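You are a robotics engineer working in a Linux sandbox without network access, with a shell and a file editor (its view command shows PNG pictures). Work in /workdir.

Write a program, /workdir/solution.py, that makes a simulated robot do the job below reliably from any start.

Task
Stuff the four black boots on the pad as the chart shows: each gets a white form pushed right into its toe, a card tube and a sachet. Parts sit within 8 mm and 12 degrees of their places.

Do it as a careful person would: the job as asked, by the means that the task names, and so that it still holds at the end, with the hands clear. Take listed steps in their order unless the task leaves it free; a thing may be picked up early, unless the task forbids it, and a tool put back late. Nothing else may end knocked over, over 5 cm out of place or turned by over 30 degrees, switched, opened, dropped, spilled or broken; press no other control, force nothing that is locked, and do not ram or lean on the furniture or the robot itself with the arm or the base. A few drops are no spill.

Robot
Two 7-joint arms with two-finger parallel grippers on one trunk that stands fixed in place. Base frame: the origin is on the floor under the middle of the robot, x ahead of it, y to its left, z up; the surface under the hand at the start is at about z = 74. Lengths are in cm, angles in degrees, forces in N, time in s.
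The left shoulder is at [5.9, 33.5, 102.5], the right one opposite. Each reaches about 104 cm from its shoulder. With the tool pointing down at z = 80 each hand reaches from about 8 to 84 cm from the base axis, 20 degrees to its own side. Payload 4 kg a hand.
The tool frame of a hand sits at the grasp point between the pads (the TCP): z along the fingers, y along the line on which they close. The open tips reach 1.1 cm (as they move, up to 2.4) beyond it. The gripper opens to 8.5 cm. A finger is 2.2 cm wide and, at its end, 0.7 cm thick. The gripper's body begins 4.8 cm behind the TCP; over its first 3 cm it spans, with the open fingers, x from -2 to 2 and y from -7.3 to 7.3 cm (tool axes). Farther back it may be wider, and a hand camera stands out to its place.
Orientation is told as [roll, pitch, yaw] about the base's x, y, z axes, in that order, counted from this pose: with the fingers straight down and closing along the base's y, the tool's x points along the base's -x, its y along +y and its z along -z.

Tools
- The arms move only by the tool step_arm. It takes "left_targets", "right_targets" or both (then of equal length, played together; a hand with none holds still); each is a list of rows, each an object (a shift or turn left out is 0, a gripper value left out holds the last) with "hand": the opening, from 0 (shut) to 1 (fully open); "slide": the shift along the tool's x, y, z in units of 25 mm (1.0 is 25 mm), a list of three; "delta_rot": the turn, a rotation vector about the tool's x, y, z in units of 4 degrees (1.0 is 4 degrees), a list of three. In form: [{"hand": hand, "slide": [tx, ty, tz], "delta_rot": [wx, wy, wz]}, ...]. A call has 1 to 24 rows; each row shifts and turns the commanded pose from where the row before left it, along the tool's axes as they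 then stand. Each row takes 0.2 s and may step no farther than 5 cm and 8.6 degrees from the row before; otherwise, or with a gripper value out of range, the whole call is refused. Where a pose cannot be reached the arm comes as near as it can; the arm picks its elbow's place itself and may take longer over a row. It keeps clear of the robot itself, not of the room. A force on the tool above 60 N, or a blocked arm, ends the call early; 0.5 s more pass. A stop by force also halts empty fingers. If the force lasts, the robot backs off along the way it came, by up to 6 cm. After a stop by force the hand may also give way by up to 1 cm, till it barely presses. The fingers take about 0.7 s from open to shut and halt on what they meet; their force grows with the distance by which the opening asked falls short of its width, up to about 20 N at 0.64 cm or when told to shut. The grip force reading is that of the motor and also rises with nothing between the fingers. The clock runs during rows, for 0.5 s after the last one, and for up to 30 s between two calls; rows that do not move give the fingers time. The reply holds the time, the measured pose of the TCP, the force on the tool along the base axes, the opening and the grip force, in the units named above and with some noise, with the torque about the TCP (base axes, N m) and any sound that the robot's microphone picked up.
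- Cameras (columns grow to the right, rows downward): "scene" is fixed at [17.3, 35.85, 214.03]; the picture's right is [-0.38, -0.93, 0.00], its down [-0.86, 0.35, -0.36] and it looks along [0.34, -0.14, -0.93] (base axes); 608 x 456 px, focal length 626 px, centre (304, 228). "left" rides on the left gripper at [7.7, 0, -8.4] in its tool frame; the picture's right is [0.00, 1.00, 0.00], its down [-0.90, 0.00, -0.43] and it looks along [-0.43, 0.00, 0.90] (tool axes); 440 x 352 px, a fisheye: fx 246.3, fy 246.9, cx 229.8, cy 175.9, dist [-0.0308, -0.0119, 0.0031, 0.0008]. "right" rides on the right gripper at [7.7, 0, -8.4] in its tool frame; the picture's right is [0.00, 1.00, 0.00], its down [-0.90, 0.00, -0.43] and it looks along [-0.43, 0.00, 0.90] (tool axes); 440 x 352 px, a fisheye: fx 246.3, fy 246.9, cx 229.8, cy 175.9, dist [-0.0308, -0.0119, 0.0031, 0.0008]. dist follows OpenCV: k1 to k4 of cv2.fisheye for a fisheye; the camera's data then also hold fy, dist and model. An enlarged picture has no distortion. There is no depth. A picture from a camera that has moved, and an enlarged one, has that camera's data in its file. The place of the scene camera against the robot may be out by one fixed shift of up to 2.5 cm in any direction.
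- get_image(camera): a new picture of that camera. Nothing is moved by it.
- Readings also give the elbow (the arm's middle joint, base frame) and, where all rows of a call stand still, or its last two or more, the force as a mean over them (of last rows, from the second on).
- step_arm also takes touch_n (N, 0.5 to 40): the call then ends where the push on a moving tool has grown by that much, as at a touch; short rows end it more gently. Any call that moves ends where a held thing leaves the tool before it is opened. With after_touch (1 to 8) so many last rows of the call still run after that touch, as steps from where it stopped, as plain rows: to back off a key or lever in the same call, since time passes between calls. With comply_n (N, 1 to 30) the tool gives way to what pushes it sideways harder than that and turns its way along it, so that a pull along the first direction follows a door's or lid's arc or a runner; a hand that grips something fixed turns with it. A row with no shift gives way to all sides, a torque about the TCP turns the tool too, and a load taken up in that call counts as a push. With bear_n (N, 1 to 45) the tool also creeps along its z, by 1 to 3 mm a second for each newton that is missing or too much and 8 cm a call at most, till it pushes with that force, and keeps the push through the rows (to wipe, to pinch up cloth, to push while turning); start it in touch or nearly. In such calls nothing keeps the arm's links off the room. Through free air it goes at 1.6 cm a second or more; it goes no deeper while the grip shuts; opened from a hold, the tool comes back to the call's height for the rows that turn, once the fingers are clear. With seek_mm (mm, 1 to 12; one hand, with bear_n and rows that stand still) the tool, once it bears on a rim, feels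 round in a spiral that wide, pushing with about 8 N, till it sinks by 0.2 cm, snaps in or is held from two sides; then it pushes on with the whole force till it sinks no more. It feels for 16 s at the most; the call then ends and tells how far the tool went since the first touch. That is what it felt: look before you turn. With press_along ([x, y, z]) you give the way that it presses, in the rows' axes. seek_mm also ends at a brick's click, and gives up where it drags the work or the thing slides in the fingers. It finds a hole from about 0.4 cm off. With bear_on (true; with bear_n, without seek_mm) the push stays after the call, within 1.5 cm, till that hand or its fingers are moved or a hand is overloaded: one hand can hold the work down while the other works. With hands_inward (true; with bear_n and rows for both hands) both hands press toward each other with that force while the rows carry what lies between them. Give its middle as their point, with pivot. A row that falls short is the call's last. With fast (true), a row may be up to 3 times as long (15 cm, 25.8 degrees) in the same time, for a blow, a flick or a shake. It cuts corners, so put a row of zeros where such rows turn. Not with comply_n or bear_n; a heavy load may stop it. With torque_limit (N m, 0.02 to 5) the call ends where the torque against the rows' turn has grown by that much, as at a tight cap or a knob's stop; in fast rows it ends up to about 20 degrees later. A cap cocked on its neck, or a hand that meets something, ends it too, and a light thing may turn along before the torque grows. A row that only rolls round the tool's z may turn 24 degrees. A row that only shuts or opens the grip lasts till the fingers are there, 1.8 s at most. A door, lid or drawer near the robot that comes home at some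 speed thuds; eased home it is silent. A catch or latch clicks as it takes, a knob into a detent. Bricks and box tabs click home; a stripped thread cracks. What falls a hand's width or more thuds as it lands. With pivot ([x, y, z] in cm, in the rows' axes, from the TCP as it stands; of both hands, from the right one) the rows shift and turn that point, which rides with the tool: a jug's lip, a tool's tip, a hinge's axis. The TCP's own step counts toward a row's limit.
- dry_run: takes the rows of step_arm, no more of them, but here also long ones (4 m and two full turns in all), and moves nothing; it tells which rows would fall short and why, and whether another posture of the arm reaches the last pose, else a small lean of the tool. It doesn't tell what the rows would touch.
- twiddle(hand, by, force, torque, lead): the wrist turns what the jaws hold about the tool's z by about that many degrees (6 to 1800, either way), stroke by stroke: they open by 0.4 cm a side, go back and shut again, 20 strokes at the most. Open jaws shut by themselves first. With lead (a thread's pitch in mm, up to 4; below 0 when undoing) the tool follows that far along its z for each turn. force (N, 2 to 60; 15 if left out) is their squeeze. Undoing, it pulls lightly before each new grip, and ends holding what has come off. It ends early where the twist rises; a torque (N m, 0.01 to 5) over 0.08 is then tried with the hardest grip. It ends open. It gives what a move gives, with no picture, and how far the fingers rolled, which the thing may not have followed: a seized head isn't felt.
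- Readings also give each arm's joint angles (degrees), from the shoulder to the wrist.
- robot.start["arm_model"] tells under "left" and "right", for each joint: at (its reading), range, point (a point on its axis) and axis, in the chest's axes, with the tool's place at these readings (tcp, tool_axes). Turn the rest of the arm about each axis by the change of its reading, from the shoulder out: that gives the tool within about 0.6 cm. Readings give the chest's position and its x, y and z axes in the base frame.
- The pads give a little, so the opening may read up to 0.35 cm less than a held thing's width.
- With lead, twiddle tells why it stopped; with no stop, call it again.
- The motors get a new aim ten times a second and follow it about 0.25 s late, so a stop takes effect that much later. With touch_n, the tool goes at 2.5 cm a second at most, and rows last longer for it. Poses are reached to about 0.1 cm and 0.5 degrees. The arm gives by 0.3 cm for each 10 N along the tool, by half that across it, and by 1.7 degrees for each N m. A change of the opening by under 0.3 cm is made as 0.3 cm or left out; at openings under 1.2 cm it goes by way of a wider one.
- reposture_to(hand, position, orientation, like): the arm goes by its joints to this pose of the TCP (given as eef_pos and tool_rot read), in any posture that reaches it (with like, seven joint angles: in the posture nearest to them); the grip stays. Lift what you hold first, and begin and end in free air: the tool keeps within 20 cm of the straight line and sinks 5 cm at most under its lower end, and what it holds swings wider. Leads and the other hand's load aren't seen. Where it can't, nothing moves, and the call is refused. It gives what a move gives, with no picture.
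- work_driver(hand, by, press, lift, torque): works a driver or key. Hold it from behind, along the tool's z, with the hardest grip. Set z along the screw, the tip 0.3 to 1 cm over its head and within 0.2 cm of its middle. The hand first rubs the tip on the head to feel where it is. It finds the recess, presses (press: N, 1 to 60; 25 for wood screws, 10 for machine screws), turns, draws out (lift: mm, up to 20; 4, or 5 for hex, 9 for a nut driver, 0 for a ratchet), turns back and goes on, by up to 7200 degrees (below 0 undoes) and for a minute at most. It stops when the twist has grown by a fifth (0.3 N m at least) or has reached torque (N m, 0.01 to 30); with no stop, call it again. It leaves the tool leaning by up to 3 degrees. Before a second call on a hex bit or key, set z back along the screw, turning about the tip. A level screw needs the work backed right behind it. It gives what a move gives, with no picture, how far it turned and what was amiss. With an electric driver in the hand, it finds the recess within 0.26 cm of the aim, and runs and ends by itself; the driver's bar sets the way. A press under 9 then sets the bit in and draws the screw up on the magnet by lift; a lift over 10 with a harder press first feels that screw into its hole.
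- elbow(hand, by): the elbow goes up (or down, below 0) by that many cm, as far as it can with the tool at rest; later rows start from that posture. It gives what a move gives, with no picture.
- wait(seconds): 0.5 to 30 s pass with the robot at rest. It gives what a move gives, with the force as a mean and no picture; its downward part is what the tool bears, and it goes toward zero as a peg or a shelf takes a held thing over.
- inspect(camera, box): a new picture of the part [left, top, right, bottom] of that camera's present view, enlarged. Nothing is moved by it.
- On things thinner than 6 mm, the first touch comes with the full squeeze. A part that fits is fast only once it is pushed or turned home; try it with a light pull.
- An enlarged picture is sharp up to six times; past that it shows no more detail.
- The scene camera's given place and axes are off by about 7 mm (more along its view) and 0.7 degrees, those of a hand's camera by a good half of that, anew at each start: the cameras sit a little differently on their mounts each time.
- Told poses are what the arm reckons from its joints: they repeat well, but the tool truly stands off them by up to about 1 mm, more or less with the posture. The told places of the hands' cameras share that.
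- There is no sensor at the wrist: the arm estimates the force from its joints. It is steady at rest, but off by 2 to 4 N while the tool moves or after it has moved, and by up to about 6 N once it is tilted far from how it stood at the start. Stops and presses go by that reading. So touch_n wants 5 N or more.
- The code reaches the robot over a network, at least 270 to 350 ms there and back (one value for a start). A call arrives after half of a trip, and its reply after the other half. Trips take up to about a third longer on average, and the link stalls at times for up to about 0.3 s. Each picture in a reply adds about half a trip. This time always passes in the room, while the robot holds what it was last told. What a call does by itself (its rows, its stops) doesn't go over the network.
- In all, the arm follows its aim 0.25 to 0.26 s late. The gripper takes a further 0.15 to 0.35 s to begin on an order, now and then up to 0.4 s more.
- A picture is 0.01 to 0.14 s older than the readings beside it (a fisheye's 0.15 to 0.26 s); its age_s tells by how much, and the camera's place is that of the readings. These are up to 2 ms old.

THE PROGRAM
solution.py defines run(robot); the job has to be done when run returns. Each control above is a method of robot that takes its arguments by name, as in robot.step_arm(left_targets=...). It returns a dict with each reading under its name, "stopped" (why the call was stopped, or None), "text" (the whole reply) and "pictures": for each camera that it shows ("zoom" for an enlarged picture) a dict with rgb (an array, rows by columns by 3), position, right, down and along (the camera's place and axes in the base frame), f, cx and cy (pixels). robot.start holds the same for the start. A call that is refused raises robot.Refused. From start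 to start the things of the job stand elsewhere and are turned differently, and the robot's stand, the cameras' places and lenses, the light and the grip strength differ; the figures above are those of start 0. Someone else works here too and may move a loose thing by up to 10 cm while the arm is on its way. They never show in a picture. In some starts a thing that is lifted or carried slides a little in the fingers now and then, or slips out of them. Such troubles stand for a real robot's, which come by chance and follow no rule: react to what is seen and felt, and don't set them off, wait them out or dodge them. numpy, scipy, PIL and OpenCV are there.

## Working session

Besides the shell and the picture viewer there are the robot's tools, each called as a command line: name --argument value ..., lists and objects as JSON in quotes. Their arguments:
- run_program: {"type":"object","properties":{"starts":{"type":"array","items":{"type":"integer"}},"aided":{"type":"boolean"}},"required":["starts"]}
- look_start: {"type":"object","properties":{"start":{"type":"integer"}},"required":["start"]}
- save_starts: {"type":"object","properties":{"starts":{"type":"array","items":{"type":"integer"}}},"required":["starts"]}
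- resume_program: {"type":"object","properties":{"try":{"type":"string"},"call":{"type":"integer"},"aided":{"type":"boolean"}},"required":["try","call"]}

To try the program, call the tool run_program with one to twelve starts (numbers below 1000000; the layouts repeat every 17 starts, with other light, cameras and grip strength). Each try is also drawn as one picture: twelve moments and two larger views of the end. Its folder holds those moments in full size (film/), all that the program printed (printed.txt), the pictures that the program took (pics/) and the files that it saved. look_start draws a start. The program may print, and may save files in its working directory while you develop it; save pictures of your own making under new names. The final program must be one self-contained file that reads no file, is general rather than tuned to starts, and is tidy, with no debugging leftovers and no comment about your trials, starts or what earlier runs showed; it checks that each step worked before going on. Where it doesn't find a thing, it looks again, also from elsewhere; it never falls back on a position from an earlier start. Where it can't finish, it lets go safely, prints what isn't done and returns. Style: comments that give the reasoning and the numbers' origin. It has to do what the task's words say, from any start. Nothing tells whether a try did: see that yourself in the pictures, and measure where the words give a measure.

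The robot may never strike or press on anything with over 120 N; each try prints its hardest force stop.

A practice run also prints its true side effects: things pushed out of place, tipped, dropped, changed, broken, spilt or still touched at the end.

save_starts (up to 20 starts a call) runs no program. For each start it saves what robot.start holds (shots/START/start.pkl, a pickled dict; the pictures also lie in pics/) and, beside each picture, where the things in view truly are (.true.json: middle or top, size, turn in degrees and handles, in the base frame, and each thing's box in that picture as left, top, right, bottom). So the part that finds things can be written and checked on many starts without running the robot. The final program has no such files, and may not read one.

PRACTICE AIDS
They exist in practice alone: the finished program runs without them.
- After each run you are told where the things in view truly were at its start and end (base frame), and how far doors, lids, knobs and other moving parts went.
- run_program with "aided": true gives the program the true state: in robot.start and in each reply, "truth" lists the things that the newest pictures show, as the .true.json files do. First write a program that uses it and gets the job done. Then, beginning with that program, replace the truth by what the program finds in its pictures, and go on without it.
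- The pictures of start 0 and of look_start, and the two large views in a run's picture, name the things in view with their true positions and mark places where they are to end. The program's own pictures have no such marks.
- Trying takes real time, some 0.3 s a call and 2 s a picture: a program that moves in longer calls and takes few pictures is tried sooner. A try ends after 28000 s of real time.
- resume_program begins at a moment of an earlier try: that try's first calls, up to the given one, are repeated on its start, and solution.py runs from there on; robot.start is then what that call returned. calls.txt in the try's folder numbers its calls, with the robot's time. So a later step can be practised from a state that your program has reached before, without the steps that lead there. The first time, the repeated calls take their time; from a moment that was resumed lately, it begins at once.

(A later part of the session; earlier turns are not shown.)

```bash
cd /workdir && ls -la && ls src runs && cat build.sh && cat src/a_base.py src/b_arm.py src/c_parts.py
```

```text
total 49304
drwxr-xr-x  9 agent agent     4096 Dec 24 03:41 .
drwxr-xr-x 22 root  root      4096 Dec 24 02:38 ..
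drwxr-xr-x  2 agent agent     4096 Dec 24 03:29 __pycache__
-rw-r--r--  1 agent agent    12630 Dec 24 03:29 aided.py
-rw-r--r--  1 agent agent     2196 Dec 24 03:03 ba.py
-rwxr-xr-x  1 agent agent       53 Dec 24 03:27 build.sh
-rw-r--r--  1 agent agent  1860494 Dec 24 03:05 cl.npz
-rw-r--r--  1 agent agent     1709 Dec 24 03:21 dev.py
-rw-r--r--  1 agent agent     1609 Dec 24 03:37 ds.py
-rw-r--r--  1 agent agent    21667 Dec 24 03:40 final.py
-rw-r--r--  1 agent agent    49328 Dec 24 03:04 formS.npy
-rw-r--r--  1 agent agent     1272 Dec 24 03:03 formfit.py
-rw-r--r--  1 agent agent     2311 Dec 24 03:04 formfit2.py
-rw-r--r--  1 agent agent     3407 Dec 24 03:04 formfit3.py
-rw-r--r--  1 agent agent      400 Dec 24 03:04 formp.npy
-rw-r--r--  1 agent agent     4428 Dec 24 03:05 geo.py
-rw-r--r--  1 agent agent     1616 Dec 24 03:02 grid.py
-rw-r--r--  1 agent agent      434 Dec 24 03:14 lay.py
-rw-r--r--  1 agent agent     5486 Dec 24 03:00 lib.py
-rw-r--r--  1 agent agent      679 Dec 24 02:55 mont.py
drwxr-xr-x  2 agent agent     4096 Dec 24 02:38 pics
-rw-r--r--  1 agent agent      710 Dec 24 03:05 plan1.py
-rw-r--r--  1 agent agent      610 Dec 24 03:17 plan2.py
-rw-r--r--  1 agent agent      342 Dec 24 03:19 plan3.py
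-rw-r--r--  1 agent agent     1189 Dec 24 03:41 plan4.py
-rw-r--r--  1 agent agent     1493 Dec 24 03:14 reach.py
-rw-r--r--  1 agent agent     1600 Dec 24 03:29 rec.py
-rw-r--r--  1 agent agent     1812 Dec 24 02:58 rect.py
-rw-r--r--  1 agent agent     1340 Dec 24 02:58 rect2.py
drwxr-xr-x 13 agent agent     4096 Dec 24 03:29 runs
-rw-r--r--  1 agent agent 48384128 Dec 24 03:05 sdf.npy
drwxr-xr-x 19 agent agent     4096 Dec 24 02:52 shots
-rw-r--r--  1 agent agent      134 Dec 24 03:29 solution.py
drwxr-xr-x  2 agent agent     4096 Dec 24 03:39 src
drwxr-xr-x  3 agent agent     4096 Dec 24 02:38 start0
-rw-r--r--  1 agent agent     1206 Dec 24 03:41 t.py
drwxr-xr-x  2 agent agent     4096 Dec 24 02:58 v
-rw-r--r--  1 agent agent     1052 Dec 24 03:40 vis.py
runs:
002_start14
003_start0
004_start0
005_start0
006_start0
007_start0
008_start0
009_start0
010_start0
011_start0
012_start0

src:
a_base.py
b_arm.py
c_parts.py
d_view.py
#!/bin/sh
cd /workdir; cat src/[a-z]_*.py > final.py
import copy
import itertools

import cv2
import numpy as np
from scipy.interpolate import PchipInterpolator
from scipy.ndimage import gaussian_filter, map_coordinates
from scipy.optimize import least_squares
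from scipy.spatial.transform import Rotation

TABLE = 74.0
X, Y, Z = np.eye(3)


# ---------------------------------------------------------------- poses (4 x 4, cm)

def pose(R=np.eye(3), p=(0, 0, 0)):
    M = np.eye(4)
    M[:3, :3], M[:3, 3] = R, p
    return M


def shift(x=0.0, y=0.0, z=0.0):
    return pose(p=(x, y, z))


def spin(rotvec):
    """A turn by a rotation vector in degrees."""
    return pose(Rotation.from_rotvec(rotvec, degrees=True).as_matrix())


def flat(x, y, z, yaw):
    return shift(x, y, z) @ spin(yaw * Z)


def turn_of(M):
    return Rotation.from_matrix(M[:3, :3]).as_rotvec(degrees=True)


def heading(M):
    return np.degrees(np.arctan2(M[1, 0], M[0, 0]))


def inv(M):
    return np.linalg.inv(M)


def put(M, points):
    return np.asarray(points, float) @ M[:3, :3].T + M[:3, 3]


def norm(v):
    return np.linalg.norm(v, axis=-1)


def unit(v):
    return v / (norm(v)[..., None] + 1e-12)


def dot(a, b):
    return (a * b).sum(-1)


def cos(deg):
    return np.cos(np.radians(deg))


def sin(deg):
    return np.sin(np.radians(deg))


def blend(A, B, s):
    M = A @ spin(s * turn_of(inv(A) @ B))
    M[:3, 3] = (1 - s) * A[:3, 3] + s * B[:3, 3]
    return M


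def subdivide(poses, step, angle):
    """The poses after the first, with more between them so that no stride exceeds step and angle."""
    out = []
    for A, B in zip(poses, poses[1:]):
        D = inv(A) @ B
        n = max(1, int(np.ceil(max(norm(D[:3, 3]) / step, norm(turn_of(D)) / angle))))
        out += [blend(A, B, (i + 1) / n) for i in range(n)]
    return out


DOWN = spin(180 * Y)  # the tool at roll = pitch = yaw = 0; its camera is then on the robot's side


def pointing(azimuth, tilt):
    """The tool tilted from straight down toward the azimuth, the camera on its upper side."""
    return spin(azimuth * Z) @ spin(-tilt * Y) @ spin(180 * Z) @ DOWN


# ---------------------------------------------------------------- the hand and the room

OPEN = 8.5
CLEAR = 96.5  # carrying height of the lowest point: the boots' pull tabs end at 94.1


def tip_reach(gap):
    """How far the fingertips stand beyond the TCP: they swing on 5.7 cm links, 2.4 cm when shut."""
    return 2.4 - 5.68 + np.sqrt(5.7 ** 2 - (gap / 2 - 0.5) ** 2)


def hand_points(gap):
    """Points on the hand's outline in the tool frame, measured in pictures of the gripper."""
    g, r = gap / 2, tip_reach(gap)
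    knee = 6.35 + 0.22 * g
    finger = [(1.1, g + 0.65, r), (1.1, g + 1.3, r - 1.1), (1.1, g + 1.3, r - 3.7), (1.95, g + 2.9, r - 4.7),
              (1.4, knee, -6.6), (2.0, 4.2, -8.5), (3.0, 3.0, -14)]
    lines = [finger, [(1.1, g, r), (1.1, g, r - 3.7), (2.0, 1.0, -4.8), (2.0, 0, -4.8)]]
    points = [np.linspace(a, b, 5) * (sx, sy, 1) for line in lines for a, b in zip(line, line[1:])
              for sx in (-1, 1) for sy in (-1, 1)]
    points.append(list(itertools.product((-5.7, 4.5, 7, 9.7), (-2, 0, 2), (-7, -9.5, -12))))  # camera and its mount
    points.append([(5 * cos(a), 5 * sin(a), z) for a in range(0, 360, 45) for z in range(-36, -14, 3)])  # wrist
    return np.vstack(points)


def clearance(poses, points, columns):
    """Least distance of points that ride on the poses from the table and from upright columns (x, y, radius, top)."""
    P = np.vstack([put(M, points) for M in poses])
    least = P[:, 2].min() - TABLE
    P = P[P[:, 2] < 104]
    if len(P) and len(columns):
        C = np.asarray(columns)
        aside = np.hypot(P[:, None, 0] - C[:, 0], P[:, None, 1] - C[:, 1]) - C[:, 2]
        least = min(least, np.maximum(aside, P[:, None, 2] - C[:, 3]).min())
    return least


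# ---------------------------------------------------------------- an arm

UPPER, FORE, WRIST = 42.1, 31.45, 31.0  # link lengths, from the arm model


class Trouble(Exception):
    """A step did not work out."""


class Arm:
    def __init__(self, robot, side):
        self.robot, self.side = robot, side
        joint = np.array(robot.start["arm_model"][side]["point"]) + robot.start["chest position"]
        self.shoulder = np.r_[joint[0, :2], joint[1, 2]]
        self.note(robot.start)
        self.aim = self.pose  # rows count from the commanded pose, so it is tracked here

    def note(self, reply):
        read = lambda name: reply[f"{self.side}_{name}"]
        R = Rotation.from_euler("xyz", read("tool_rot"), degrees=True).as_matrix()
        self.pose = pose(R, read("eef_pos")) @ DOWN
        self.gap, self.force = read("finger_gap"), np.array(read("ft_force"))
        self.stopped = reply["stopped"]

    def slack(self, poses, roll=True):
        """Degrees to spare at the tightest joint for each pose, with the elbow swung up to 45 degrees aside."""
        M = np.asarray(poses)[..., None, :, :]
        t = M[..., :3, 2]
        v = M[..., :3, 3] - WRIST * t - self.shoulder
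        d, e = norm(v), unit(v)
        angle = lambda c: np.degrees(np.arccos(np.clip(c, -1, 1)))
        lift = angle((UPPER ** 2 + d ** 2 - FORE ** 2) / (2 * UPPER * d))[..., None]
        up = unit(Z - e * e[..., 2:])
        swing = np.arange(-45, 46, 15)[:, None]
        upper = cos(lift) * e + sin(lift) * (cos(swing) * up + sin(swing) * np.cross(e, up))
        fore = unit(v - UPPER * upper)
        bend = angle((d ** 2 - UPPER ** 2 - FORE ** 2) / (2 * UPPER * FORE))
        # Joint 4 ends at 145 and loses its grip on the distance near 0, joint 6 ends at 117, joint 7 at 175.
        spare = np.minimum(np.minimum(bend - 20, 141 - bend), 113 - angle(dot(fore, t)))
        spare = np.where(d > UPPER + FORE, -20 - d + UPPER + FORE, spare)
        if roll:
            hinge = unit(np.cross(fore, t))
            hinge *= np.where(dot(hinge, np.cross(upper, fore)) < 0, -1, 1)[..., None]
            spare = np.minimum(spare, 168 - angle(-dot(hinge, M[..., :3, 1])))
        return (spare - 0.1 * abs(swing[:, 0])).max(-1)

    def reaches(self, *poses):
        return self.slack(poses).min() >= 0

    def rows(self, poses):
        steps = [inv(A) @ B for A, B in zip([self.aim] + poses, poses)]
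        return [{"slide": list(D[:3, 3] / 2.5), "delta_rot": list(turn_of(D) / 4)} for D in steps]

    def move(self, *goals, step=4.0, angle=7.5, gap=None, **options):
        """Go through the goals in straight lines; False if the move was stopped."""
        poses = subdivide([self.aim, *goals], step, angle)
        for i in range(0, len(poses), 24):
            part = poses[i:i + 24]
            rows = self.rows(part)
            if gap is not None:
                rows[0]["hand"] = min(1.0, gap / OPEN)
            self.note(self.robot.step_arm(**{f"{self.side}_targets": rows}, **options))
            short = norm(self.pose[:3, 3] - part[-1][:3, 3]) > 1.5
            if self.stopped or short:
                self.aim = self.pose
                return False
            self.aim = blend(part[-1], self.pose, 0.3)  # bleeds off any error in the tracked aim
        return True

    def grip(self, gap):
        self.note(self.robot.step_arm(**{f"{self.side}_targets": [{"hand": min(1.0, gap / OPEN)}]}))

    def would_reach(self, poses):
        keep = np.unique(np.linspace(0, len(poses) - 1, 24).round().astype(int))
        try:
            reply = self.robot.dry_run(**{f"{self.side}_targets": self.rows([poses[i] for i in keep])})
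        except self.robot.Refused:
            return False
        return "fall short" not in reply["text"]

    def within_reach(self, M):
        """The pose, slid toward or away from the shoulder by as little as brings it within reach."""
        out = unit((M[:3, 3] - WRIST * M[:3, 2] - self.shoulder) * (1, 1, 0))
        tries = np.repeat(M[None], 61, 0)
        tries[:, :3, 3] += np.array(sorted(range(-40, 21), key=abs))[:, None] * out
        return tries[np.argmax(self.slack(tries, roll=False) >= 0)]

    def route(self, A, B, body, extra_turn=0):
        """Up from A till the body is above everything, across, and down to B."""
        raised = lambda M: shift(z=max(0, CLEAR - put(M, body)[:, 2].min())) @ M
        axis = np.cross(A[:3, 2], B[:3, 2])
        swing = unit(axis) * np.degrees(np.arctan2(norm(axis), A[:3, 2] @ B[:3, 2]))
        twist = turn_of(inv(spin(swing) @ A) @ B)[2]
        twist -= extra_turn * np.sign(twist)
        a, b = raised(A)[:3, 3], raised(B)[:3, 3]
        n = int(max(norm(b - a) / 4, np.hypot(norm(swing), twist) / 7.5)) + 2
        across = [raised(pose((spin(s * swing) @ A @ spin(s * twist * Z))[:3, :3], a + s * (b - a)))
                  for s in np.linspace(0, 1, n)]
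        rise, sink = subdivide([A, across[0]], 3, 7.5), subdivide([across[-1], B], 3, 7.5)
        # The doubled corners let the arm, which follows late, catch up before it turns.
        return [self.within_reach(M) for M in rise + across + across[-1:] + sink[:-1]] + [B]

    def travel(self, goal, load=None, gap=None, then=()):
        """Go to the goal over the top of everything, in a posture from which the poses in then are in reach too."""
        body = hand_points(self.gap if gap is None else gap)
        if load is not None:
            body = np.vstack([body, load])
        for extra_turn in (0, 360):
            way = self.route(self.aim, goal, body, extra_turn)
            if self.would_reach(way + subdivide([goal, *then], 3, 7.5)):
                return self.move(*way, step=4.6, angle=8.2, gap=gap)
        raise Trouble(f"the {self.side} arm finds no way to {goal[:3, 3].round()}")


# ---------------------------------------------------------------- the parts' shapes

def tongue_pinch(roll, lean, depth=2.0, side=1):
    """The tool's pose in the form's frame when it pinches the tongue."""
    along, out = np.array([cos(44), 0, -sin(44)]), np.array([sin(44), 0, cos(44)])
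    normal, round_ = cos(roll) * out + sin(roll) * Y, cos(roll) * Y - sin(roll) * out
    z = cos(lean) * along - sin(lean) * round_
    x = -side * (cos(lean) * round_ + sin(lean) * along)
    middle = np.array([-7.9, 0, 9.45]) - 3.9 * out + 3.65 * normal + (abs(lean) / 90 + depth / 2 * cos(lean)) * along
    return pose(np.c_[x, np.cross(z, x), z], middle + (depth / 2 - 2.4) * z)


def form_in(boot, x, z, pitch):
    """The form's pose with its rear lower corners at x, z in the boot's frame, nose down by pitch."""
    return boot @ shift(x, 0, z) @ spin(pitch * Y) @ shift(3.3, 0, -0.4)
```

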